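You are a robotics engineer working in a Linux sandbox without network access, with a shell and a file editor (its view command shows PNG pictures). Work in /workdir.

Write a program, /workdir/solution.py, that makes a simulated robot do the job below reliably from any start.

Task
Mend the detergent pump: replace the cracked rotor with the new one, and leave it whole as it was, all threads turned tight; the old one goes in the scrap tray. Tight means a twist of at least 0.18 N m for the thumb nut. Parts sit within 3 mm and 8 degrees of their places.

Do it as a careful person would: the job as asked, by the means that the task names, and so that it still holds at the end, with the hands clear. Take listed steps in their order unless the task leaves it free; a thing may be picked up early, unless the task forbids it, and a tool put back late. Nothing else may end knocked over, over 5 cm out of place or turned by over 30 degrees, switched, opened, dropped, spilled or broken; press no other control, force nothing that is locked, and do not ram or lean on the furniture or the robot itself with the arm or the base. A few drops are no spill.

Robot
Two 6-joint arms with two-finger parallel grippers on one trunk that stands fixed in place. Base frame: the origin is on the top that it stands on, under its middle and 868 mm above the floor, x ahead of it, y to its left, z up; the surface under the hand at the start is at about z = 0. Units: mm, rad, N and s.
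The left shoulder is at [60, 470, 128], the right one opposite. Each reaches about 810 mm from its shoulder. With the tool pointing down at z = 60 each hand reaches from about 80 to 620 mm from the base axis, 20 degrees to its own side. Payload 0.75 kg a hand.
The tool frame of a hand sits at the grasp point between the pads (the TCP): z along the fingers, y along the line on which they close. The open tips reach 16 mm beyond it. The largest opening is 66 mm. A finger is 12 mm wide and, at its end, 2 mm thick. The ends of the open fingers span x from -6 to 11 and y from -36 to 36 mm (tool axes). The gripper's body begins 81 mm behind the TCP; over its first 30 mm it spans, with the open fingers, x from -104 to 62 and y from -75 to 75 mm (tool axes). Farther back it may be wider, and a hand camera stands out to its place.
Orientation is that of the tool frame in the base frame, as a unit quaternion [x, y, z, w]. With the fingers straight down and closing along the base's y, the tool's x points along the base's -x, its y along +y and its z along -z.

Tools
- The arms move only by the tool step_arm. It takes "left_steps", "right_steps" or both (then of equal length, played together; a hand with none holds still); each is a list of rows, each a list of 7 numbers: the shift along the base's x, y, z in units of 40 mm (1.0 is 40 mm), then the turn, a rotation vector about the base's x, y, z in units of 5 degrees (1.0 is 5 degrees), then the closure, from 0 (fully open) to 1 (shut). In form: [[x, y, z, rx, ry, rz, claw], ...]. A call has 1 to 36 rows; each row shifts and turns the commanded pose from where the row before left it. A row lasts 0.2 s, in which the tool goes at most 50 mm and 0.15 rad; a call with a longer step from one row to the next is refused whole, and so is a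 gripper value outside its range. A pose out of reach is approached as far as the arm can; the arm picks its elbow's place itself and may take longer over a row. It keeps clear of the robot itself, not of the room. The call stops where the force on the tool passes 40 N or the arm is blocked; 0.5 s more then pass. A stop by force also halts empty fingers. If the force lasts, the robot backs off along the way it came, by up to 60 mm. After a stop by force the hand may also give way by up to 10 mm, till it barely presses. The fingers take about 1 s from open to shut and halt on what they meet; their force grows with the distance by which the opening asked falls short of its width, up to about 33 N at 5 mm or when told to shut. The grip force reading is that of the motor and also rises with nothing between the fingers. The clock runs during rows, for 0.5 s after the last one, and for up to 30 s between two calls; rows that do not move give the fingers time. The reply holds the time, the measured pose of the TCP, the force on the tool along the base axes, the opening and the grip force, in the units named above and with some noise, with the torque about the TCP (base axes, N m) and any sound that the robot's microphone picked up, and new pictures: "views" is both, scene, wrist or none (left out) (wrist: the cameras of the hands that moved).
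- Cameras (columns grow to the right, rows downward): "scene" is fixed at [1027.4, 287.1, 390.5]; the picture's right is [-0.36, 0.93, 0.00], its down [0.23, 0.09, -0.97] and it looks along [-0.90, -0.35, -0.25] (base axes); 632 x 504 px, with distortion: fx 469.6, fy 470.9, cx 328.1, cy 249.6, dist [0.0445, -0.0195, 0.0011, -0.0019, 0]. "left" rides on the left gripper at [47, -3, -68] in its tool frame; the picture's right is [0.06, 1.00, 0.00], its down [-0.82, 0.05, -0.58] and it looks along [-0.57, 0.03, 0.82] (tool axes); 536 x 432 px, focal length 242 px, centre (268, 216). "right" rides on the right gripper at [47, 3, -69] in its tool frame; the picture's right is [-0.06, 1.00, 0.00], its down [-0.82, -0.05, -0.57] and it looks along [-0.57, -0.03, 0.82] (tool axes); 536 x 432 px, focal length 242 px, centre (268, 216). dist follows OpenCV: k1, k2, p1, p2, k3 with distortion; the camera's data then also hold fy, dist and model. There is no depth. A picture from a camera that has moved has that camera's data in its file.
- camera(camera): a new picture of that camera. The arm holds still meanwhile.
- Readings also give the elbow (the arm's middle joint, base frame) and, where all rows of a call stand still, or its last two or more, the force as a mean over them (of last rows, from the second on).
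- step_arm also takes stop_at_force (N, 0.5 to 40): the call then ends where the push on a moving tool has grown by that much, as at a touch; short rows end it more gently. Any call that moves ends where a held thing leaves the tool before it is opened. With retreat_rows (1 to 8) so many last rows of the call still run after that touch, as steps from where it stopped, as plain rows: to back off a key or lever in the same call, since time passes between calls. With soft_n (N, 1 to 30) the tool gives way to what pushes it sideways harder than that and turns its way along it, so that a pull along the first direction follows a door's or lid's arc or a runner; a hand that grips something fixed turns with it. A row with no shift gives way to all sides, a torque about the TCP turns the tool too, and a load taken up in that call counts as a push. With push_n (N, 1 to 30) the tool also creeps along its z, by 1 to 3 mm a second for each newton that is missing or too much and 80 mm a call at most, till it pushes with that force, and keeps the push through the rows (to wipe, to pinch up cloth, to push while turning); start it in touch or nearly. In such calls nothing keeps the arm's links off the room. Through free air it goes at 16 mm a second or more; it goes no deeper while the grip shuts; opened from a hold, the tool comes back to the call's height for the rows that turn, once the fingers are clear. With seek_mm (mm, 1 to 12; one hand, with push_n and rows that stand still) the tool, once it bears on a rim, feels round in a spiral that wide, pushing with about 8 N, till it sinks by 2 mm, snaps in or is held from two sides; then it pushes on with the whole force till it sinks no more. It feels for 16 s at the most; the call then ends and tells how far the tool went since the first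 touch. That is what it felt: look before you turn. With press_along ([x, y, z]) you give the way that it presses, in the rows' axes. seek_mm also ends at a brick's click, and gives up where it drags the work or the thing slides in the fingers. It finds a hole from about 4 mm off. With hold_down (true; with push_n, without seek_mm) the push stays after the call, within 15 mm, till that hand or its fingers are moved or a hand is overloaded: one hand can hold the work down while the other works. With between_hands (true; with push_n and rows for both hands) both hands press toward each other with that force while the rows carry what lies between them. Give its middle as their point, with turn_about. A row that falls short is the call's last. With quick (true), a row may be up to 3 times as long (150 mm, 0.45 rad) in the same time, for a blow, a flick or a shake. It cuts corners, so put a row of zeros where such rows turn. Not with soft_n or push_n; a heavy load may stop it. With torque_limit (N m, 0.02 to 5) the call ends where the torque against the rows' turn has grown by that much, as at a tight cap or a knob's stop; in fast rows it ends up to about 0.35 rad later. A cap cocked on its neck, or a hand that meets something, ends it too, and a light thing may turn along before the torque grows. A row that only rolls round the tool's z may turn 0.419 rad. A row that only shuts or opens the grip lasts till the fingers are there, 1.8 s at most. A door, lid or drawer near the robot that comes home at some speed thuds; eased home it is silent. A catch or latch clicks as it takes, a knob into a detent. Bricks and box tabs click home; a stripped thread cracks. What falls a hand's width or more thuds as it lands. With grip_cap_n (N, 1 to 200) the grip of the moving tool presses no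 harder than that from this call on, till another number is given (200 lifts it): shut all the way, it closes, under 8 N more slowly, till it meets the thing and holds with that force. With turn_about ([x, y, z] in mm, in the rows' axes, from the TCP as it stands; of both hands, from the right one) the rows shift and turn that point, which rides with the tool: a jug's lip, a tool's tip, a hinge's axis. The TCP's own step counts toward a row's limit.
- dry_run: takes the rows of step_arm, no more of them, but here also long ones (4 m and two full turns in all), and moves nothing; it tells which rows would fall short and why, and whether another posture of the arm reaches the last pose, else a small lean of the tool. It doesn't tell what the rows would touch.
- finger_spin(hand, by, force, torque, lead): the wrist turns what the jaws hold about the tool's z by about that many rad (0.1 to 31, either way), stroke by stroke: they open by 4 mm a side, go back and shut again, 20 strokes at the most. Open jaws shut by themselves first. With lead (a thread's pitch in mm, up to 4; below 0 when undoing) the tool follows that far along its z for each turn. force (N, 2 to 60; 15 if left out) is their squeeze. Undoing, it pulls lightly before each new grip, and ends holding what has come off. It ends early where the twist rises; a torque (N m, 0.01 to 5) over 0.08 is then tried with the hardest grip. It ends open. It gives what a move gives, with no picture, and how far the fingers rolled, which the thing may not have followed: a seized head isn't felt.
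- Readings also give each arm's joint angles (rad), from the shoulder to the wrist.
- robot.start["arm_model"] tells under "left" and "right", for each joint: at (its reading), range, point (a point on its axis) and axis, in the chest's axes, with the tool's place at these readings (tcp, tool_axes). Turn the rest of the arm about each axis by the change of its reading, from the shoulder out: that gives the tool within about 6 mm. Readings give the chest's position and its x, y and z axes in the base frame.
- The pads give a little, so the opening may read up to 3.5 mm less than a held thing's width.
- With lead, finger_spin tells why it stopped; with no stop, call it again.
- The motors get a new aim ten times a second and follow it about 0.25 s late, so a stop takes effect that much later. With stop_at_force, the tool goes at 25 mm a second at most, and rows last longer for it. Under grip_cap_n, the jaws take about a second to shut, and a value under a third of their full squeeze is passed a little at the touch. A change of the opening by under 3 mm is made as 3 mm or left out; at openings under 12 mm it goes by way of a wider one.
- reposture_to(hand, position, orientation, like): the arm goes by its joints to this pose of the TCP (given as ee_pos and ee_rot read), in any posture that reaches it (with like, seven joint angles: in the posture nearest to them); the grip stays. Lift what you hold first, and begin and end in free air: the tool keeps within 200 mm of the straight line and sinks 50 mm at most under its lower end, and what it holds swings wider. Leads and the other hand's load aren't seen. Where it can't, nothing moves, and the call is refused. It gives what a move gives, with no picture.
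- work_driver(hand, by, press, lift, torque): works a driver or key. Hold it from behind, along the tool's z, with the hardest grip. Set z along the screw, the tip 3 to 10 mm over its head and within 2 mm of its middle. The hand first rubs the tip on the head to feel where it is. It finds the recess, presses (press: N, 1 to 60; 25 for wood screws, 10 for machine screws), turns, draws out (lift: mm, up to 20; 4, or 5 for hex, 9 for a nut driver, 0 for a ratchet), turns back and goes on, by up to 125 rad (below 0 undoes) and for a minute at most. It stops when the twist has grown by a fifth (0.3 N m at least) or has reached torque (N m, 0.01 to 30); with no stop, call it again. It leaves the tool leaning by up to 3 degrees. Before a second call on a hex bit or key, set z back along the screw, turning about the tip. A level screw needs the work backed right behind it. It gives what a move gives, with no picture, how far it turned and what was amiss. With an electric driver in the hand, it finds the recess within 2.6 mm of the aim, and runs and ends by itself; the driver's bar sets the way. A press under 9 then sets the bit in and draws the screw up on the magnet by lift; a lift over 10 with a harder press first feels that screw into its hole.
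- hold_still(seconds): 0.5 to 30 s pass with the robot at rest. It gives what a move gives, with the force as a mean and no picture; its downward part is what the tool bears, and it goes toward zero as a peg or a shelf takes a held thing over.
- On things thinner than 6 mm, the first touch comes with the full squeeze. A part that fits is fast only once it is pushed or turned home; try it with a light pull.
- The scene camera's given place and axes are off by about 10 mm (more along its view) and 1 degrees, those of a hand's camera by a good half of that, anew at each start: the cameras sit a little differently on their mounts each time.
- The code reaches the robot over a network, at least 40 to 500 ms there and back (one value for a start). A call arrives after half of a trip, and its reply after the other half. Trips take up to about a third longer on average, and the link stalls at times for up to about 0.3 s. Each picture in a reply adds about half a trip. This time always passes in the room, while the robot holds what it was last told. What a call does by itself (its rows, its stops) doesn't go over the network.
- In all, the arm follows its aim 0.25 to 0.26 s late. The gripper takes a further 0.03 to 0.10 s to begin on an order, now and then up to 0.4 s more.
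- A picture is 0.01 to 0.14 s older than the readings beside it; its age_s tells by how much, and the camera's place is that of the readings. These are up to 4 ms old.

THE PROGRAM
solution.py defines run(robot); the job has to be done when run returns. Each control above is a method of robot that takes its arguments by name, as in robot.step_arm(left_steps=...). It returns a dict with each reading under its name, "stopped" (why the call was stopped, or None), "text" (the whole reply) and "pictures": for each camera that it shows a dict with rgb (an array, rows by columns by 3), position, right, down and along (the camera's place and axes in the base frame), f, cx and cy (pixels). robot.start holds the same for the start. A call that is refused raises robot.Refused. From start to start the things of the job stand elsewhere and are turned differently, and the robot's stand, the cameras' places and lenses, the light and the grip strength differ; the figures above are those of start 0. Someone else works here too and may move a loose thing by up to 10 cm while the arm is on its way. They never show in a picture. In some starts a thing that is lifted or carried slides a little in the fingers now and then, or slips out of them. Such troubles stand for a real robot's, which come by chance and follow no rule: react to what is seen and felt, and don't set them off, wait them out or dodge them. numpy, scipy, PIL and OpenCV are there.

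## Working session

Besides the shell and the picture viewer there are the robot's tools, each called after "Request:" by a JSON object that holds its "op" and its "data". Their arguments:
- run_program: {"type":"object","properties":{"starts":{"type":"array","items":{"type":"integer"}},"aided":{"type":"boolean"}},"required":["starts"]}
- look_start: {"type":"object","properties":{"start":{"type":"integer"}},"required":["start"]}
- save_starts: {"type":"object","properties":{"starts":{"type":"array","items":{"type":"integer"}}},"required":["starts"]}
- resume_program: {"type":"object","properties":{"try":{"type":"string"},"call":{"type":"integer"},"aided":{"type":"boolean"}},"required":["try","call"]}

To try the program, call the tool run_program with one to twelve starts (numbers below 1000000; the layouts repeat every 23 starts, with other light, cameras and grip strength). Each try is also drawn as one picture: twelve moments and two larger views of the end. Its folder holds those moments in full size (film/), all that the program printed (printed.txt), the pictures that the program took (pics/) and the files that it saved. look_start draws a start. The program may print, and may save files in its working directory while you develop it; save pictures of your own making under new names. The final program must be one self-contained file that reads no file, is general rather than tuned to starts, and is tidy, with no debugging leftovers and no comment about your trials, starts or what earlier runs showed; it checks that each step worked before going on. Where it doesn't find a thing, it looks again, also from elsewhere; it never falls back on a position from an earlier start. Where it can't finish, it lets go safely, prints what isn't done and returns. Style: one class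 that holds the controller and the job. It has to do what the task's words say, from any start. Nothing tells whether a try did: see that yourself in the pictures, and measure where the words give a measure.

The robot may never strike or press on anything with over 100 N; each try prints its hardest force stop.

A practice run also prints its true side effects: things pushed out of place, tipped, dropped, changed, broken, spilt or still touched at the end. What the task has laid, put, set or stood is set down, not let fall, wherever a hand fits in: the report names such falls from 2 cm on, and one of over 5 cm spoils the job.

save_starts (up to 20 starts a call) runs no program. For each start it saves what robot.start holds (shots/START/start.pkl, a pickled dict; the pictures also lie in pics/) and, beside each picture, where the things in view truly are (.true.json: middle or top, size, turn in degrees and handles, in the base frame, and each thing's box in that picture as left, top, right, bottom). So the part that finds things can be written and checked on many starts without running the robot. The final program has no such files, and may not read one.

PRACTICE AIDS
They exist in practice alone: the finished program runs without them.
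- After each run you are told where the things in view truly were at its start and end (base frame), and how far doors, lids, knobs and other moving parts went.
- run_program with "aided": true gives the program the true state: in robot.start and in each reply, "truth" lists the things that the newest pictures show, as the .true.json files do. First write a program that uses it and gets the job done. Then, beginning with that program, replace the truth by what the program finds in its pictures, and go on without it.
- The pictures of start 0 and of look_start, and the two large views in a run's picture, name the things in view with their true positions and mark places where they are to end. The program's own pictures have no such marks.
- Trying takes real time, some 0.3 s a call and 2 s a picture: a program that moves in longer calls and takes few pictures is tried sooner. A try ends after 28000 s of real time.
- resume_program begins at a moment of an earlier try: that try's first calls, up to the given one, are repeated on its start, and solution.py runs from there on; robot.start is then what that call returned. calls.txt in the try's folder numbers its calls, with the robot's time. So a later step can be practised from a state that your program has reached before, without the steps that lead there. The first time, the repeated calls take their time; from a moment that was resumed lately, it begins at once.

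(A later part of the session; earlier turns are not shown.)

```bash
cd /workdir && sed -n 1,420p dev/job.py
```

```text
# ---------------------------------------------------------------- the hand and what is in its way

FULL_OPENING = 66
LEANS = (-0.78, -0.55, -0.3, 0, 0.3, 0.5, 0.66)     # rad about the closing axis; below 0 the camera's side is down
FINGERTIPS = np.array([(x, 0, 16) for x in (-1.7, 9)])
BODY_POINTS = np.array([(x, y, -58) for x in (35, 60) for y in (-15, 0, 15)]
                       + [(x, y, -81) for x in np.linspace(-104, 62, 9) for y in np.linspace(-75, 75, 13)])


def finger_points(opening):
    """Points on the fingers, in the tool frame."""
    return np.array([(x, side * (opening / 2 + y), 16 - back) for back in (0, 6, 12, 18, 25, 33, 42, 54, 66, 80)
                     for x in np.linspace(-1.7 - 0.365 * back, 9 + 0.19 * back, 4)
                     for y in (0, 2 + 0.47 * min(back, 50)) for side in (-1, 1)])


def hold_on(name, turn=0.0, lean=0.0, shift=0.0):
    """A thing's frame in the tool's; without a turn the fingers close across the cover and along a rotor."""
    pads = pose((3 if lean or THINGS[name] is not NUT else 0, 0, 9), (0, np.pi + lean, 0))
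    waist = pose((0, shift, THINGS[name]['waist']))
    return pads @ pose(turn=(0, 0, turn + (np.pi / 2 if name == 'cover' else 0))) @ inverse(waist)


def hold_by_faces(turn=0.0, lean=0.0):
    """A nut's frame in the tool's when the fingers close along its axis."""
    return pose((3, 0, 9), (0, lean, 0)) @ pose(turn=(np.pi / 2 + turn, 0, 0)) @ pose((0, 0, -NUT['size'][2] / 2))


def span(name, hold):
    """How wide a thing is between the fingers."""
    return THINGS[name]['size'][2] if abs(hold[1, 2]) > 0.7 else THINGS[name]['width']


def opening_for(name, hold):
    return min(span(name, hold) + 17, FULL_OPENING)


def lean_of(up):
    """The hand's lean at which this direction of the tool frame points up."""
    return np.arctan2(up[0], -up[2])


def ways_to_hold(name, place):
    """The holds on a thing that lies at a place, each with a weight for what speaks against it."""
    up = place[2, :3]
    level = np.arctan2(-up[1], up[0]) if np.hypot(*up[:2]) > 0.15 else 0
    turns = (0, np.pi) if name == 'cover' else level + np.arange(12) * np.pi / 6
    ways = []
    for turn in turns:
        slope = hold_on(name, turn)[:3, :3] @ up
        leans = [wrapped(lean_of(slope) - lean) for lean in LEANS] + [0] * int(LEANS[0] < lean_of(slope) < LEANS[-1])
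        askew = abs(np.sin(turn)) if 'rotor' in name else 0
        for lean in set(np.round(leans, 2)):
            against = 5 * (abs(lean) > 0.05) + 12 * abs(lean) + 6 * askew + 10 * abs(slope[1])
            if abs(slope[1]) < 0.7 and (name != 'cover' or abs(lean) < 0.7):
                ways += [(against + 0.15 * abs(shift), hold_on(name, turn, lean, shift))
                         for shift in ((0, -14, 14, -28, 28) if name == 'cover' else (0,))]
    if THINGS[name] is NUT and abs(up[2]) < 0.4:
        ways += [(25 + 5 * abs(lean), hold_by_faces(turn, lean_of(hold_by_faces(turn)[:3, :3] @ up) - lean))
                 for turn in (0, np.pi) for lean in LEANS]
    floor = solid(name, place)[:, 2].min()
    for against, hold in sorted(ways, key=lambda way: way[0]):
        hand = place @ inverse(hold)
        too_low = max(0, floor + 1.2 + 2.5 * np.hypot(*hand[2, :2]) - carried(hand, FINGERTIPS)[:, 2].min())
        hold = hold @ pose(-too_low * up)
        if 'rotor' not in name or clearance(finger_points(20), [(hold, (17, 44, 11.5))]) > 0.5:
            yield against, hold


def footprint(name, margin=0):
    """A grid over a thing's foot, in its own frame."""
    reach_x, reach_y = np.array(THINGS[name]['size'][:2]) / 2 + margin
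    return np.array([(x, y, 0) for x in np.linspace(-reach_x, reach_x, 9) for y in np.linspace(-reach_y, reach_y, 13)])


def clearance(points, boxes):
    """The least distance from the points to boxes, each a frame at its foot and a size."""
    least = np.inf
    for frame, size in boxes:
        local = (points - frame[:3, 3]) @ frame[:3, :3] - (0, 0, size[2] / 2)
        beyond = np.abs(local) - np.array(size) / 2
        least = min(least, (np.linalg.norm(np.maximum(beyond, 0), axis=1) + np.minimum(beyond.max(1), 0)).min())
    return least


def boxes_of(name, place):
    if name != 'tray':
        return [(place, THINGS[name]['size'])]
    return [box for side in (-1, 1) for box in ((place @ pose((48 * side, 0, 0)), (4, 80, 25)),
                                                (place @ pose((0, 38 * side, 0)), (100, 4, 25)))]


# ---------------------------------------------------------------- the arm and the job

JOINTS = [0, 1, 3, 4, 5, 6]                                     # the places of the six joints in a reading
DEAD_BAND = np.array([6.5, 8.5, 7.5, 3.5, 3.5, 6]) / 1000       # rad by which friction holds each joint back
STIFFNESS = np.array([5, 5, 5, 1, 1, 1])                        # of the joints, relative
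ROLL_RANGE = 2.85                                               # rad to either side for the last joint
CRUISE = 105                                                    # mm: nothing on or near the pump is as high
TRUNK_ROOM = 175                                                # mm from the trunk's axis at which the hand can roll
PITCH = 1.0                                                     # mm, of the studs' thread
NEARLY_DOWN = 3.6                                               # mm; a nut that has just taken stands 6 mm high
TIGHT, WELL_TIGHT = 0.25, 0.34                                  # N m beyond the wrist's friction
TRIES = 12
LOOKOUTS = ((250, -45), (440, -60), (330, -85), (420, -25), (250, -5), (160, -65), (460, -85),
            (280, -115), (280, 35))                             # mm and degrees from the shoulder
NEARBY = ((0, 0, 0), (7, 0, 0), (-7, 0, 0), (0, 7, 0), (0, -7, 0))
SURVEY_VIEWS = ((0, 0, 35, 190), (0, -10, 90, 200), (0, -10, -90, 200), (2, 10, 0, 160), (-2, 10, 0, 160))

# What the filter holds: the error of the hand's readings (a part that varies with the pose, and a constant one),
# the error of the camera's mount, and the pump's place.
LOCAL, CONSTANT, MOUNT, PUMP = slice(0, 6), slice(6, 12), slice(12, 18), slice(18, 21)
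LOCAL_SIGMA = np.array([0.9, 0.9, 0.9, 0.003, 0.003, 0.003])


def spread(*sigmas):
    return np.diag(np.square(np.array(sigmas, float)))


def hand_error(state):
    return state[LOCAL] + state[CONSTANT]


class PumpRepair:
    """Changes the pump's rotor with the left arm and its camera. A step that fails raises RuntimeError."""

    def __init__(self, robot):
        self.robot = robot
        self.reading = robot.start
        model = robot.start['arm_model']['left']
        chest = np.array(robot.start['chest position'])
        self.model_angles = np.array(model['at'])[JOINTS]
        self.pivots = np.array(model['point'])[JOINTS] + chest
        self.axes = np.array(model['axis'])[JOINTS]
        self.axes /= np.linalg.norm(self.axes, axis=1, keepdims=True)
        self.ranges = np.array(model['range'])[JOINTS]
        self.model_tool = pose(model['tcp'] + chest, Rotation.from_matrix(np.transpose(model['tool_axes'])).as_rotvec())
        self.shoulder = pose((*self.pivots[0, :2], 0))
        self.joints = np.array(robot.start['left_joint angles'])[JOINTS]
        read = self.read_pose()
        self.joints = self.solve(read)
        self.command = self.solve(hand_at(read[:3, 3], heading(read)))
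        self.lag = self.command - self.joints       # the command less the place where a joint rests, mid-band
        self.rest = self.command.copy()             # the command that holds the present goal
        self.claw = 0.0

        picture = robot.start['pictures']['left']
        axes = np.c_[picture['right'], picture['down'], picture['along']]
        self.given_mount = inverse(read) @ pose(picture['position'], Rotation.from_matrix(axes).as_rotvec())
        self.gains = None
        self.last_look = read
        self.forget()

        self.rotor, self.has_cover = 'old rotor', True
        self.nuts_on = {nut: 0.0 for nut in STUDS}  # how far each nut on the pump stands above its seat
        self.loose = {}                             # where each thing that lies about was last seen
        self.held = self.hold = None                # the thing in the hand, and its frame in the tool's
        self.lost = None                            # a thing that has to be sought before the work goes on
        self.vain = []                              # poses of the hand at which picking up has failed
        self.idle_twists = []                       # what the wrist reads while it turns a free nut on
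        self.log, self.snaps = [], {}  #D
        self.rng, self.drop_at, self.drops = np.random.default_rng(int(abs(sum(robot.start['left_ee_pos'])) * 10) + SEED), None, 0  #D

    def note(self, *words):  #D
        fmt = lambda w: np.array2string(np.asarray(w, float), precision=2, suppress_small=True, max_line_width=300) if isinstance(w, (np.ndarray, float, np.floating)) else str(w).replace('np.float64', '')  #D
        with open('notes.txt', 'a') as f:  #D
            f.write(f"{len(self.log):4d} {self.reading['t']:6.1f} " + ' '.join(fmt(w) for w in words) + '\n')  #D
    def show(self, frame):  #D
        local = inverse(self.pump()) @ frame  #D
        up = local[:3, 2] * np.sign(local[2, 2] + 1e-9)  #D
        return np.r_[local[:3, 3], np.degrees([-up[1], up[0], heading(local)])]  #D
    def snap(self):  #D
        import copy  #D
        self.snaps.setdefault(len(self.log), copy.deepcopy({k: v for k, v in self.__dict__.items() if k not in ('robot', 'reading', 'log', 'snaps')}))  #D
    def arm_drop(self):  #D
        self.drop_at = self.reading['t'] + self.rng.uniform(1, 7.5) if self.rng.random() < DROP and self.drops < MAX_DROPS else None  #D
    def truly(self, name):  #D
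        key = {'cover': 'pump cover', 'old rotor': 'cracked rotor', 'tray': 'scrap tray'}.get(name, 'thumb nut' if 'nut' in name else name)  #D
        return [(t['centre'], t['yaw'], t['tilt']) for t in self.reading.get('truth') or [] if t['name'] == key and 'centre' in t]  #D

    # ------------------------------------------------------------ kinematics

    def read_pose(self):
        return pose(self.reading['left_ee_pos'], Rotation.from_quat(self.reading['left_ee_rot']).as_rotvec())

    def forward(self, joints):
        """The tool's frame at these joint angles, and the Jacobian."""
        frame, axes, pivots = np.eye(4), [], []
        for axis, pivot, angle in zip(self.axes, self.pivots, joints - self.model_angles):
            axes.append(frame[:3, :3] @ axis)
            pivots.append(carried(frame, pivot))
            frame = frame @ pose(pivot, axis * angle) @ pose(-pivot)
        frame = frame @ self.model_tool
        return frame, np.c_[np.cross(axes, frame[:3, 3] - np.array(pivots)), axes].T

    def solve(self, target):
        """The joint angles at which the tool is read at the target."""
        joints = self.joints.copy()
        for _ in range(30):
            frame, jacobian = self.forward(joints)
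            twist = (inverse(frame) @ target)[:2, 0]
            if abs(np.arctan2(twist[1], twist[0])) > 0.5:
                joints[5] += np.arctan2(twist[1], twist[0]) * np.sign(jacobian[3:, 5] @ frame[:3, 2])
                continue
            step = np.linalg.lstsq(jacobian, gap(target, frame), rcond=None)[0]
            joints += step / max(1, np.abs(step).max() / 0.3)
            if np.abs(step).max() < 1e-4:
                joints[5] = wrapped(joints[5])
                return joints
        raise RuntimeError('a place is out of reach')

    def hand(self):
        """Where the hand truly is."""
        return nudged(self.read_pose(), hand_error(self.state))

    def mount(self):
        return nudged(self.given_mount, self.state[MOUNT])

    def pump(self, y=0, z=0):
        """The pump's frame, or one that lies so far along it and above the table."""
        x_pump, y_pump, yaw = self.state[PUMP]
        return pose((x_pump, y_pump, 0), (0, 0, yaw)) @ pose((0, y, z))

    def joints_for(self, target):
        return self.solve(nudged(target, -hand_error(self.state)))

    def bearing(self, frame):
        """The direction in which a frame lies from the shoulder."""
        away = frame[:2, 3] - self.shoulder[:2, 3]
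        return np.arctan2(away[1], away[0])

    def outward(self, frame, distance):
        direction = self.bearing(frame)
        return pose((distance * np.cos(direction), distance * np.sin(direction), 0)) @ frame

    def reaches(self, target, roll_range=np.inf):
        """Whether the arm gets to the target with some reach and turn to spare, and with its wrist bent."""
        try:
            joints = self.joints_for(self.outward(target, 15))
        except RuntimeError:
            return False
        inside = (joints > self.ranges[:, 0] + 0.1) & (joints < self.ranges[:, 1] - 0.1)
        return bool(inside[:5].all() and joints[4] > 0.3 and abs(joints[5]) < roll_range)

    def within_reach(self, target):
        """The target, or if the arm can't get there, the nearest pose on the way to the middle of its reach."""
        way = 400 - apart(target, self.shoulder)
        for distance in np.arange(0, abs(way), 15) * np.sign(way):
            if self.reaches(self.outward(target, distance)):
                return self.outward(target, distance)
        return self.outward(target, way)

    def rolled(self, target, roll):
        """The target, turned about the tool's z till the last joint stands at roll."""
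        return target @ pose(turn=(0, 0, self.joints_for(target)[5] - roll))

    def pressing(self, depth):
        """The change of the command that presses straight down, as a sinking by depth mm would."""
        lever = self.forward(self.joints)[1][2]
        return -depth * lever / STIFFNESS / (lever @ (lever / STIFFNESS))

    # ------------------------------------------------------------ motion

    def play(self, rows, **options):
        """Runs rows of shifts (mm) and turns (rad); tells whether no torque limit ended them."""
        rows = [[float(value) for value in (*row[:3] / 40, *np.degrees(row[3:]) / 5, self.claw)] for row in rows]
        for first in range(0, len(rows), 36):
            self.snap()  #D
            dropping = self.held and self.held not in self.nuts_on and self.drop_at and (self.drop_at - self.reading['t']) / 0.2 < min(len(rows), 28)  #D
            if dropping:  #D
                k = max(int((self.drop_at - self.reading['t']) / 0.2), 0)  #D
                rows = (rows + [[0.0] * 7 for _ in range(3)])[:k + 3] + [[0.0] * 6 + [1.0] for _ in range(2)]  #D
                for r in rows[k:k + 3]: r[6] = max(1 - (self.reading['left_width'] + 9) / 66, 0)  #D
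                self.drop_at, self.drops = None, self.drops + 1  #D
            self.reading = self.robot.step_arm(left_steps=rows[first:first + 36], **options)
            entry = {k: v for k, v in self.reading.items() if k not in ('pictures', 'text', 'truth')}  #D
            entry.update(extra=[l for l in self.reading['text'].split('\n') if not l.startswith(('t:', 'left', 'right_', 'chest', 'stops so far'))], rows=len(rows), options=options, truth=self.reading.get('truth'))  #D
            self.log.append(entry)  #D
            if entry['extra'] or entry['stopped']: self.note('   !!', entry['extra'])  #D
            if dropping:  #D
                self.note('DROP', self.held, self.show(self.hand()))  #D
                if not self.reading['stopped']:  #D
                    frame = self.forward(self.command)[0]  #D
                    for r in rows: frame = nudged(frame, np.r_[np.array(r[:3]) * 40, np.radians(np.array(r[3:6]) * 5)])  #D
                    self.joints = self.solve(self.read_pose()); self.command = self.rest = self.solve(frame)  #D
                    raise RuntimeError('dropped')  #D
            self.joints = self.solve(self.read_pose())
            stop = self.reading['stopped']
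            if stop:
                self.command = self.rest = self.joints + self.lag
                if 'torque grew' not in stop:
                    raise RuntimeError('the arm was stopped: ' + stop)
                return False
        return True

    def drive(self, command, pace=30, **options):
        """Takes the commanded pose to that of these joint angles: a large roll first, then a straight line."""
        start, end, roll = self.forward(self.command)[0], self.forward(command)[0], command[5] - self.command[5]
        rolls = min(abs(roll), np.linalg.norm(gap(end, start)[3:])) > 0.3 or abs(roll) > np.pi
        spins = int(np.ceil(abs(roll) / 0.41)) * rolls
        rows = [np.r_[0, 0, 0, -start[:3, 2] * roll / spins] for _ in range(spins)]
        way = gap(end, start @ pose(turn=(0, 0, -roll if spins else 0)))
        count = int(np.ceil(max(np.linalg.norm(way[:3]) / pace, np.linalg.norm(way[3:]) / 0.14, 1)))
        self.play(rows + [way / count] * count, **options)
        self.command = command
        self.check_width()

    def follow(self, frames, **options):
        """Takes the commanded pose through these frames, one to a row; tells whether it got to their end."""
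        frames = [self.forward(self.command)[0]] + frames
        through = self.play([gap(after, before) for before, after in zip(frames, frames[1:])], **options)
        if through:
            self.command = self.rest = self.solve(frames[-1])
        self.check_width()
        return through

    def move(self, target, tolerance=8.0, pace=30, tries=6):
        """Brings the hand to the target, making up for the joints' friction and learning how they sag."""
        goal, lag = self.joints_for(target), self.lag
        for _ in range(tries):
            need = goal - self.joints
            way = np.sign(need) * (np.abs(need) > 0.0008)
            self.rest = goal + self.lag
            self.drive(self.rest + way * DEAD_BAND, pace)
            miss = gap(self.hand(), target)
            distance = np.linalg.norm(miss[:3])
            self.note('      move', self.show(target), 'miss', miss[:3], np.degrees(miss[3:]), 'lag', self.lag * 1000, 'F', self.reading['left_contact_force'])  #D
            if distance > 3 and miss[:3] @ self.reading['left_contact_force'] > 15 * distance:
                break
            self.lag = self.lag + 0.6 * np.abs(way) * np.clip(goal - self.joints, -0.015, 0.015)
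            self.rest = goal + self.lag
            if np.linalg.norm(miss * (1, 1, 0.5, 30, 30, 15)) < tolerance:
                return
        if distance > 2.2:
            self.lag, self.rest = lag, self.joints + lag
        if distance > tolerance + 5:
            raise RuntimeError('the hand did not get to its place')

    def touch(self, target, depth=0.0, pace=4):
        """Goes to the target where something may be in the way, and presses on; returns the height left over."""
        goal = self.joints_for(target)
        need = goal - self.joints
        self.rest = goal + self.lag + self.pressing(depth)
        self.drive(self.rest + np.clip(need / 0.004, -1, 1) * DEAD_BAND, pace)
        miss = gap(self.hand(), target)
        self.note('    touch', self.show(target), depth, 'miss', miss[:3], np.degrees(miss[3:]), 'F', self.reading['left_contact_force'])  #D
        return miss[2]

    def wiggle(self, target, depth, size):
        """Presses toward the target while circling sideways, out to size mm and back; returns the height left."""
        goal = self.joints_for(target) + self.lag + self.pressing(depth)
        sideways = np.linalg.inv(self.forward(goal)[1])[:, :2]
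        path = []
        for step, radius in enumerate(np.interp(np.arange(19), (0, 5, 11, 18), (0.3, 1, 1, 0))):
            change = sideways @ (np.cos(1.2 * step), np.sin(1.2 * step))
            path.append(goal + radius * (change * size + np.clip(change / 0.002, -1, 1) * DEAD_BAND))
        self.follow([self.forward(joints)[0] for joints in path])
        miss = gap(self.hand(), target)
        self.note('    wiggle', depth, size, 'miss', miss[:3], np.degrees(miss[3:]), 'F', self.reading['left_contact_force'])  #D
        return miss[2]

    def set_fingers(self, opening, force=200):
        claw = 1 - opening / FULL_OPENING
        if claw != self.claw or not opening:
            self.claw = claw
            self.drive(self.rest, grip_cap_n=force)
            self.drive(self.rest)
            self.note('    fingers', opening, '->', self.reading['left_width'], self.reading['left_finger_force'])  #D

    def rise(self, height):
        if height > 3:
            self.move(self.within_reach(raised(self.hand(), height)), tolerance=10, pace=20)

    def cruise_level(self, frame):
        """The height at which a hand that is turned like this frame, and what it holds, clear everything."""
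        points = np.vstack([FINGERTIPS] + ([solid(self.held, self.hold)] if self.held else []))
        return CRUISE - (points @ frame[2, :3]).min()

    def travel(self, target, tolerance=8.0):
        """Goes to the target over the top of the pump, unless it is close by.

        Large rolls are made away from the trunk, and with a part in the hand over the table rather than the pump.
        """
        level = max(self.cruise_level(self.hand()), self.cruise_level(target))
        way = gap(target, self.hand())
        pace = 22 if self.held else 35
        if np.linalg.norm(way[:2]) > 12 or np.linalg.norm(way[3:]) > 0.25:
            self.rise(level - self.hand()[2, 3])
            above = self.within_reach(raised(target, level - target[2, 3])) if target[2, 3] < level else target
            if abs(self.joints_for(target)[5] - self.joints[5]) > 0.3:
                from_trunk = apart(self.hand(), pose())
                if self.held and apart(self.hand(), self.pump()) < 50 and apart(above, pose()) > TRUNK_ROOM:
                    self.move(self.rolled(above, self.joints[5]), 15, pace)
                elif from_trunk < TRUNK_ROOM:
                    away = self.hand()[:2, 3] * (TRUNK_ROOM / from_trunk - 1)
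                    self.move(self.within_reach(pose((*away, 0)) @ self.hand()), 15, pace)
            if above is not target:
                self.move(above, pace=pace)
        self.move(target, tolerance, pace)

    # ------------------------------------------------------------ seeing

    def forget(self):
        """Starts the filter afresh."""
        self.state = np.zeros(21)
        self.doubt = spread(*LOCAL_SIGMA, 0.1, 0.1, 3, *[0.06] * 3, 7, 7, 9, *[0.012] * 3, 50, 50, 1)
        self.camera_known = self.pump_known = False

    def look(self, reaches=(8, 5, 3, 2)):
        """A picture from the hand's camera; the held thing and the pump in it update their estimates."""
        self.drive(self.rest, views='wrist')
        picture = self.reading['pictures']['left']
        if self.gains is None:
            self.gains = colour_gains(picture['rgb'])
        view = make_view(picture, self.gains)
        fingers = finger_shape(self.reading['left_width'])
        if not self.camera_known:
            self.calibrate_camera(view, fingers)
```

```bash
cd /workdir && sed -n 420,830p dev/job.py
```

```text
            self.calibrate_camera(view, fingers)
        view['hidden'] = silhouettes(view, fingers, inverse(self.mount()))
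        self.log[-1].update(held=self.held, hold=self.hold, state=self.state.copy(), doubt=self.doubt.copy(), flags=(self.rotor, self.has_cover, dict(self.nuts_on)), loose=dict(self.loose))  #D
        if self.held:
            self.measure_hold(view)
        way = gap(self.read_pose(), self.last_look)
        kept = 0.95 * np.exp(-np.linalg.norm(way * (1, 1, 1, 20, 20, 20)) / 120)
        self.state[LOCAL] *= kept
        self.doubt[LOCAL] *= kept
        self.doubt[:, LOCAL] *= kept
        self.doubt[LOCAL, LOCAL] += (1 - kept ** 2) * spread(*LOCAL_SIGMA)
        self.last_look = self.read_pose()
        view['pump seen'] = self.pump_known and self.track_pump(view, reaches)
        view['camera'] = self.hand() @ self.mount()
        self.log[-1].update(state_after=self.state.copy(), hold_after=self.hold)  #D
        return view

    def look_from(self, target):
        """A picture from a target, or from as near to it as the hand gets."""
        with suppress(RuntimeError):
            self.travel(target, tolerance=12)
        return self.look()

    def calibrate_camera(self, view, fingers):
        """Finds from the fingers' outlines how the camera sits on its mount."""
        def frames_of(state):
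            return [inverse(nudged(self.given_mount, state[MOUNT]))]

        fits = []
        for shift in [(0, 0, 0)] + list(product((-6, 6), (-6, 6), (-8, 8))):
            start = self.state.copy()
            start[MOUNT][:3] = shift
            fits.append(fit_shape([view], fingers, frames_of, self.state, self.doubt, (30, 20, 12, 6, 3, 2), start))
        state, doubt, _, share = max(fits, key=lambda fit: fit[3])
        self.note('camera', state[MOUNT][:3], np.degrees(state[MOUNT][3:]), share)  #D
        if share > 0.8:
            self.state, self.doubt, self.camera_known = state, doubt, True

    def fit_pump(self, view, state, reaches):
        read = self.read_pose()

        def frames_of(state):
            camera = nudged(read, hand_error(state)) @ nudged(self.given_mount, state[MOUNT])
            return [inverse(camera) @ pose((*state[PUMP][:2], 0), (0, 0, state[PUMP][2]))]

        shape = pump_shape(self.rotor, self.has_cover, self.nuts_on)
        return fit_shape([view], shape, frames_of, state, self.doubt, reaches)

    def track_pump(self, view, reaches):
        """Corrects the estimate of the hand's pose by the pump's outlines; tells whether they were seen."""
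        state, doubt, good, share = self.fit_pump(view, self.state, reaches)
        self.note('    pump', good, share, 'err', hand_error(state)[:3], np.degrees(hand_error(state)[3:6]), 'hand', self.show(nudged(self.read_pose(), hand_error(state))))  #D
        if good < 35 or share < 0.5:
            return False
        self.state, self.doubt = state, doubt
        return True

    def spot_pump(self, view):
        """Looks for the pump anywhere in a picture, starting from the rotor's knob that stands out of its cover."""
        fits = []
        for pixels in blobs(view, 'orange'):
            knob, breadth, length = patch_of(view, pixels, 77)
            if breadth > 7 and length < 28 and apart(knob, self.shoulder) < 620:
                for yaw in np.arange(-6, 6) * np.pi / 12:
                    state = self.state.copy()
                    state[PUMP] = *knob[:2, 3], yaw
                    fits.append(self.fit_pump(view, state, (14, 10, 8, 6, 4, 3, 2)))
        self.note('spot', [(f[2], round(float(f[3]), 2)) for f in fits])  #D
        fits = [fit for fit in fits if fit[2] > 80 and fit[3] > 0.6]
        if fits:
            self.state, self.doubt, _, _ = max(fits, key=lambda fit: fit[2])
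        return bool(fits)

    def pump_outlines(self, view):
        shape = pump_shape(self.rotor, self.has_cover, self.nuts_on)
        return silhouettes(view, shape, inverse(view['camera']) @ self.pump())

    def outlines(self, view, names):
        return [polygon for name in names
                for polygon in silhouettes(view, THINGS[name]['shape'], inverse(view['camera']) @ self.loose[name])]

    def measure(self, views, name, guess, doubt, reaches=(14, 9, 5, 3, 2)):
        """Fits a thing's place near a guess; returns it with the count and the share of good outline samples.

        The doubt about the guess is given for its position and its turn; each further view may be a little off.
        """
        def frames_of(numbers):
            shifts = [np.zeros(3), *numbers[6:].reshape(-1, 3)]
            return [to_camera @ pose(shift) @ nudged(guess, numbers) for to_camera, shift in zip(to_cameras, shifts)]

        def in_front(view):
            points = carried(inverse(self.pump()), [middle(name, guess)[:3, 3], view['camera'][:3, 3]])
            return (np.r_[points.min(0) - (45, 60, 50), (-45, -60) - points.max(0)[:2]] > 0).any()

        to_cameras = [inverse(view['camera']) for view in views]
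        views = [view if in_front(view) else {**view, 'hidden': view['hidden'] + self.pump_outlines(view)}
                 for view in views]
        sigmas = [*doubt, *[1.3] * 3 * (len(views) - 1)]
        numbers, _, good, share = fit_shape(views, THINGS[name]['shape'], frames_of, np.zeros(len(sigmas)),
                                            spread(*sigmas), reaches)
        return nudged(guess, numbers), good, share

    def remeasure(self, view, name):
        """Tells whether a loose thing is still about where it was, and notes its place."""
        guess, slant = self.loose[name], np.hypot(*self.hand()[2, :2])
        free_tilt = 0.002 if tilt(guess) < 0.02 else 0.04
        doubt = (7, 7, 1 + 5 * slant, free_tilt, free_tilt, 0.15)
        place, good, share = max((self.measure([view], name, pose(shift) @ guess, doubt) for shift in NEARBY),
                                 key=lambda fit: fit[1] * fit[2])
        self.note('    remeasure', name, self.show(place), good, share)  #D
        if good < 18 or share < 0.55 - 0.2 * slant:
            return False
        self.loose[name] = place
        return True

    def patches(self, view, name):
        """Frames at the patches of a picture that have a thing's colour and about its size."""
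        thing = THINGS[name]
        least, breadth, length = sorted(thing['size'])
        known = []
        if thing is NUT:
            known = self.outlines(view, set(self.loose) - {name, 'cover', 'tray'})
            for nut, height in self.nuts_on.items():
                known += silhouettes(view, NUT_SHAPE, inverse(view['camera']) @ self.nut_seat(nut, height))
        found = []
        for pixels in blobs(view, thing['colour'], known):
            patch, across, along = patch_of(view, pixels, thing['size'][2] / 2)
            sized = 0.4 * least < across < 1.6 * breadth + 20 and 0.35 * length < along < 1.6 * length + 20
            on_panel = clearance(patch_of(view, pixels, 62)[0][None, :3, 3], self.control_panel()) < 0
            if sized and not on_panel and 90 < apart(patch, self.shoulder) < 700:
                found.append(patch)
        return found

    def ways_to_lie(self, view, name, patch):
        """Rough poses in which a thing, on the table or on the pump, would show as this patch."""
        eye = view['camera'][:3, 3]
        for turn, yaw, level in product(THINGS[name]['tilts'], np.arange(8) * np.pi / 4, (0, 50, 68)):
            frame = pose(turn=(0, 0, heading(patch) + yaw)) @ pose(turn=(*turn, 0))
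            centre = middle(name, frame)[:3, 3]
            height = level + centre[2] - solid(name, frame)[:, 2].min()
            place = eye + (patch[:3, 3] - eye) * (eye[2] - height) / (eye[2] - patch[2, 3])
            if not level or (np.abs(carried(inverse(self.pump()), place)[:2]) < (60, 75)).all():
                yield pose(place - centre) @ frame

    def likely_places(self, view, name, guess):
        """The poses of a thing near a guess that fit one picture, the best first."""
        free_tilt = 0.3 if len(THINGS[name]['tilts']) > 1 else 0.002
        fits = [self.measure([view], name, start, (12, 12, 25 * free_tilt + 1, free_tilt, free_tilt, 0.4))
                for patch in self.patches(view, name) if apart(patch, guess) < 70
                for start in self.ways_to_lie(view, name, patch)]
        places = []
        for place, good, share in sorted(fits, key=lambda fit: -fit[1] * fit[2] ** 2):
            differs = all(np.linalg.norm(place[:3, 2:] * (20, 1) - other[:3, 2:] * (20, 1)) > 7 for other in places)
            if good > 12 and share > 0.45 and differs:
                places.append(place)
        return places[:12]

    def best_place(self, views, name, places):
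        """Of these poses of a thing, the one on which all pictures agree best; None if they agree on none."""
        free_tilt = 0.2 if len(THINGS[name]['tilts']) > 1 else 0.002
        fits = [self.measure(views, name, place, (8, 8, 50 * free_tilt + 1, free_tilt, free_tilt, 0.2),
                             (16, 10, 6, 4, 3, 2)) for place in places]
        fits.sort(key=lambda fit: -fit[1] * fit[2] ** 2)
        for place, good, share in fits[:4]: self.note('    candidate', name, middle(name, place)[:3, 3], 'low', solid(name, place)[:, 2].min(), 'tilt', np.degrees(tilt(place)), 'yaw', np.degrees(heading(place)), good, share)  #D
        for place, good, share in fits:
            if good > 35 and share > 0.55 and -6 < solid(name, place)[:, 2].min() < 86:
                return self.settled(name, place)
        return None

    def settled(self, name, place):
        """A measured pose made to agree with the table: with nothing to lean on, a nearly level thing lies flat."""
        _, length, height = THINGS[name]['size']
        points = np.vstack([carried(place, footprint(name)), solid(name, place)])
        alone = points[:, 2].min() < 12 and clearance(points, self.obstacles(but=name)) > 8
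        if tilt(place) < (0.3 if alone else 6 / length):
            place = middle(name, place) @ pose((0, 0, -height / 2), (0, 0, heading(place)))
        floor = TRAY_FLOOR if name != 'tray' and self.in_tray(place, 0) else 0
        lowest = solid(name, place)[:, 2].min()
        return raised(place, np.clip(lowest, floor, floor + 1.5 if alone else np.inf) - lowest)

    def holds(self):
        return abs(self.reading['left_width'] - span(self.held, self.hold)) < 4.5

    def check_width(self):
        if self.held and not self.holds():
            raise RuntimeError(f'the {self.held} has left the fingers')

    def measure_hold(self, view):
        """Measures how the held thing sits in the fingers."""
        shape = THINGS[self.held]['shape']
        to_camera = inverse(self.mount())
        free_yaw = 0.05 if 'rotor' in self.held else 0.005
        fits = [fit_shape([view], shape, lambda change: [to_camera @ nudged(self.hold, change)], np.zeros(6),
                          spread(shift, 0.3, shift, 0.006, lean, free_yaw), reaches)
                for shift, lean, reaches in ((1.6, 0.015, (8, 5, 3, 2)), (4, 0.12, (20, 12, 7, 4, 3, 2)))]
        change, _, _, share = fits[0] if fits[0][2] > 0.85 * fits[1][2] else fits[1]
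        self.note('    hold', self.held, self.hold[:3, 3], [(f[2], round(float(f[3]), 2), f[0][:3].round(1).tolist(), np.degrees(f[0][3:]).round(1).tolist()) for f in fits])  #D
        if share > 0.5:
            self.hold = nudged(self.hold, change)
        view['hold seen'] = share > 0.5
        view['hidden'] = view['hidden'] + silhouettes(view, shape, to_camera @ self.hold)

    def is_bare(self, view, points):
        """Whether the picture shows nothing but the table and known things at these points."""
        pixels = project(view, carried(inverse(view['camera']), points))
        border = pixels[hull(pixels)].astype(np.int32)
        region = cv2.fillConvexPoly(np.zeros(view['size'][::-1], np.uint8), border, 1)
        region = without(region, view['hidden'] + self.pump_outlines(view) + self.outlines(view, self.loose), 8)
        self.note('    bare', 100 * colour_mask(view, 'table')[region > 0].mean(), region.sum() / cv2.contourArea(border))  #D
        return region.sum() > 0.5 * cv2.contourArea(border) and colour_mask(view, 'table')[region > 0].mean() > 0.99

    # ------------------------------------------------------------ knowing where things are

    def find_pump(self, targets):
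        for target in targets:
            self.forget()
            view = self.look_from(target)
            if self.camera_known and self.spot_pump(view):
                self.pump_known = True
                return
        raise RuntimeError('the pump was not found')

    def survey(self):
        """Finds the pump, and settles the camera's and the hand's errors on it."""
        self.find_pump(self.lookouts())
        self.find_pump([self.viewpoint(self.pump(), height) for height in (185, 220)])
        seen = 0
        for turn, *position in SURVEY_VIEWS:
            above = pose(self.pump()[:3, 3], (0, 0, self.bearing(self.pump()) + turn))
            self.travel(self.within_reach(above @ hand_at(position, 0)))
            seen += self.look((16, 10, 6, 3, 2))['pump seen']
        self.note('surveyed', seen, self.state[PUMP][:2], np.degrees(self.state[PUMP][2]), 'mount', self.state[MOUNT][:3], np.degrees(self.state[MOUNT][3:]), 'const', self.state[CONSTANT][:3], np.degrees(self.state[CONSTANT][3:]))  #D
        if seen < len(SURVEY_VIEWS) - 1:
            raise RuntimeError('the pump was not seen well enough')
        self.doubt = spread(*LOCAL_SIGMA, *[1e-5] * 15)

    def control_panel(self):
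        """Boxes around the machine's control panel and its knobs; a thing that lies against it shows where it ends."""
        panel = self.pump() @ pose((240, 148, 0))
        gaps = [clearance(solid(name, place), [(panel, (80, 225, 64))]) for name, place in self.loose.items()]
        overlap = -2 * np.clip(min(gaps, default=0), -12, 0)
        return [(panel, (80 - overlap, 225 - overlap, 64)), (panel, (40, 210 - overlap, 86))]

    def obstacles(self, but=None):
        """Boxes around the pump's parts, the arm's foot, the trunk, the panel and the things that lie about."""
        sizes = [(90, 120, 50), (24, 164, 8), (56, 56, 64), (14, 98, 64), (86, 36, 60)]
        sizes += [(14, 14, 78)] * bool(self.rotor) + [(56, 110, NUT_SEAT)] * self.has_cover
        boxes = [(self.pump(), size) for size in sizes] + self.control_panel()
        boxes += [(self.pump(stud), (26, 26, NUT_SEAT + 16 + self.nuts_on[nut]) if nut in self.nuts_on else (7, 7, 83))
                  for nut, stud in STUDS.items()]
        boxes += [(self.shoulder, (190, 190, 20)), (self.shoulder, (110, 110, 200)),
                  (pose(), (96, 96, 50)), (pose(), (70, 70, 100)), (pose(), (50, 64, 600))]
        return boxes + [box for name, place in self.loose.items() if name != but for box in boxes_of(name, place)]

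    def viewpoint(self, place, height):
        """A pose of the hand from which the camera looks down on a place."""
        target = self.outward(hand_at((*place[:2, 3], height), self.bearing(place)), 15 - 0.25 * (height - 135))
        shortfall = max(0, 125 - apart(target, pose()))
        return self.within_reach(pose((*target[:2, 3] / apart(target, pose()) * shortfall, 0)) @ target)

    def side_views(self, place):
        """Poses of the hand from which the camera sees a place at a slant, one from either side."""
        targets, boxes = [], self.obstacles()
        for side in (-1, 1):
            for turn in (1.1, 0.6, 1.7, 0.2):
                facing = pose((*place[:2, 3], 0), (0, 0, self.bearing(place) + side * turn))
                target = facing @ hand_at((-90, 0, CRUISE + 25 + place[2, 3] / 2), 0)
                if self.room_for(target, FULL_OPENING, boxes) > 15:
                    targets.append(target)
                    break
        return targets

    def lookouts(self):
        return [self.shoulder @ pose(turn=(0, 0, np.radians(angle))) @ hand_at((radius, 0, 270), 0)
                for radius, angle in LOOKOUTS]

    def inspect(self, name, guess):
        """Looks at a place from three sides for a thing that may lie there in any way; returns its pose or None."""
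        views = [self.look_from(self.viewpoint(guess, 150))]
        places = self.likely_places(views[0], name, guess)
        self.note('  inspect', name, guess[:3, 3], len(places), self.truly(name))  #D
        if not places:
            return None
        views += [self.look_from(target) for target in self.side_views(middle(name, places[0]))]
        return self.best_place(views, name, places)

    def search(self, name):
        """Finds a thing: from above its last place, then from all round."""
        last, checked = self.loose.get(name, self.pump()), []
        if not self.held:
            self.set_fingers(FULL_OPENING)
        for target in [self.viewpoint(last, 260)] + self.lookouts():
            for patch in sorted(self.patches(self.look_from(target), name), key=lambda patch: apart(patch, last)):
                if sum(apart(patch, other) < 25 for other in checked) > 1:
                    continue
                checked.append(patch)
                place = self.inspect(name, patch)
                if place is not None:
                    self.note('found', name, middle(name, place)[:3, 3], 'tilt', np.degrees(tilt(place)), 'yaw', np.degrees(heading(place)), 'rel', self.show(place)[:3], self.truly(name))  #D
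                    self.loose[name] = place if place[:3, 1] @ last[:3, 1] > 0 else place @ pose(turn=(0, 0, np.pi))
                    return
        raise RuntimeError(f'the {name} was not found')

    def locate(self, name):
        """Looks afresh for a loose thing; returns its place."""
        if name in self.loose:
            if self.remeasure(self.look_from(self.viewpoint(self.loose[name], 150)), name):
                return self.loose[name]
        self.search(name)
        return self.loose[name]

    def lose(self, name, place):
        """Notes that a thing is no longer where it should be, but somewhere near this place."""
        self.nuts_on.pop(name, None)
        self.has_cover &= name != 'cover'
        self.rotor = None if name == self.rotor else self.rotor
        self.lost, self.loose[name] = name, place

    def find_lost(self):
        name = self.lost
        self.search(name)
        self.lost = None
        if name in STUDS and apart(self.loose[name], self.nut_seat(name)) < 3 and tilt(self.loose[name]) < 0.02:
            self.nuts_on[name] = self.loose.pop(name)[2, 3] - NUT_SEAT

    def free_spot(self, name):
        """A place near the pump where a thing can be set down and picked up again, seen to be empty."""
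        boxes, refused = self.obstacles(but=self.held), []
        spots = [self.pump() @ pose((x, y, 0), (0, 0, yaw)) for x in range(-180, 151, 15) for y in range(-240, 211, 15)
                 for yaw in ((0, np.pi / 2) if name == 'cover' else (0,))]
        for spot in sorted(spots, key=lambda spot: apart(spot, self.pump())):
            if not 190 < apart(spot, self.shoulder) < 480 or apart(spot, pose()) < TRUNK_ROOM + 5:
                continue
            if clearance(carried(spot, footprint(name)), boxes + refused) < 32:
                continue
            if max(self.room_for(spot @ inverse(hold), opening_for(name, hold), boxes)
                   for hold in (hold_on(name, turn) for turn in (0, np.pi))) < 14:
                continue
            if self.is_bare(self.look_from(self.viewpoint(spot, 220)), carried(spot, footprint(name, 34))):
                self.note('spot for', name, self.show(spot))  #D
                return spot
            refused.append((spot, (1, 1, 1)))
            if len(refused) > 10:
                break
        raise RuntimeError(f'there is no room for the {name}')

    # ------------------------------------------------------------ handling

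    def room_for(self, target, opening, boxes):
        """The clearance of the open hand at a target and on its way there; none if the arm can't get there."""
        slant = np.hypot(*target[2, :2])
        if not self.reaches(target, ROLL_RANGE) or (slant > 0.2 and not self.reaches(target @ pose((0, 0, -45)))):
            return -np.inf
        fingers = carried(raised(target, 4), finger_points(opening))
        body = carried(target, np.vstack([BODY_POINTS, BODY_POINTS - (0, 0, 45)]))
        return min(clearance(np.vstack([fingers, body]), boxes), body[:, 2].min()) - 6 * slant

    def best_hold(self, name, place):
        """The hold on a thing that needs least turning over, leaves the hand most room and faces the pump."""
        boxes, best = self.obstacles(but=name), (-np.inf, -np.inf, None)
        for against, hold in ways_to_hold(name, place):
            if best[0] > 25 - against:
                break
            target = place @ inverse(hold)
            room = self.room_for(target, opening_for(name, hold), boxes)
            toward = np.tanh((place[:3, 3] - self.pump()[:3, 3]) @ target[:3, 0] / 100)
            against += 15 * sum(np.linalg.norm(gap(target, other) * (1, 1, 1, 50, 50, 50)) < 25 for other in self.vain)
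            merit = 3 * min(room, 6) + 0.4 * min(room, 15) + 20 * min(room - 2, 0) + toward - against
            best = max(best, (merit, room, hold), key=lambda option: option[0])
        self.note('pick', name, self.show(place), 'merit', best[0], 'room', best[1], *(() if best[2] is None else ('hold up', best[2][:3, 2], 'hand lean', lean_of((place @ inverse(best[2]))[2, :3]))))  #D
        return best[2] if best[1] > -2 else None

    def drag_clear(self, name):
        """Sets the shut fingers on a thing that lies too close to something else, and drags it into the open."""
        place, boxes = self.loose[name], self.obstacles(but=name)
        top = raised(middle(name, place), np.min(THINGS[name]['size'] / (np.abs(place[2, :3]) + 1e-6)) / 2)
        turns = [pose(turn=(0, 0, yaw)) for yaw in np.arange(12) * np.pi / 6]
        target = max((top @ turn @ pose(turn=(0, np.pi + lean, 0)) @ pose((-3.5, 0, -16))
                      for turn in turns for lean in LEANS[1:-1]),
                     key=lambda target: min(self.room_for(target, 0, boxes), 6) - 5 * target[2, 2])
        shift = max((pose(35 * turn[:3, 0]) for turn in turns),
                    key=lambda shift: min(clearance(carried(shift @ place, footprint(name)), boxes),
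                                          self.room_for(shift @ target, 0, boxes)))
        self.note('drag', name, self.show(target), shift[:2, 3], 'room', self.room_for(target, 0, boxes), self.truly(name))  #D
        if self.room_for(target, 0, boxes) < -2:
            raise RuntimeError(f'the hand has no room at the {name}')
        self.set_fingers(0)
        self.travel(raised(target, 25), tolerance=2.5)
        self.touch(target, depth=4)
        self.touch(shift @ target, depth=4)
        self.lose(name, shift @ place)
        self.rise(30)

    def grip(self, name, place, hold, force=200, tolerance=1.2):
        """Comes down over a thing whose place is known, and closes the fingers on it."""
        self.move(place @ inverse(hold), tolerance, pace=8)
        if self.reading['left_contact_force'][2] > 14:
            self.touch(raised(self.hand(), 2))
        self.set_fingers(0, force)
        if abs(self.reading['left_width'] - span(name, hold)) > 3.5:
            raise RuntimeError(f'the fingers missed the {name}')
        self.held, self.hold = name, inverse(self.hand()) @ place
        self.hold[1, 3] = hold[1, 3]
        self.arm_drop()  #D

    def release(self):
        name, self.held = self.held, None
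        self.set_fingers(opening_for(name, self.hold))

    def pick_up(self, name):
        """Takes a loose thing, looking again on the way down; tells whether it hangs straight and firm."""
```

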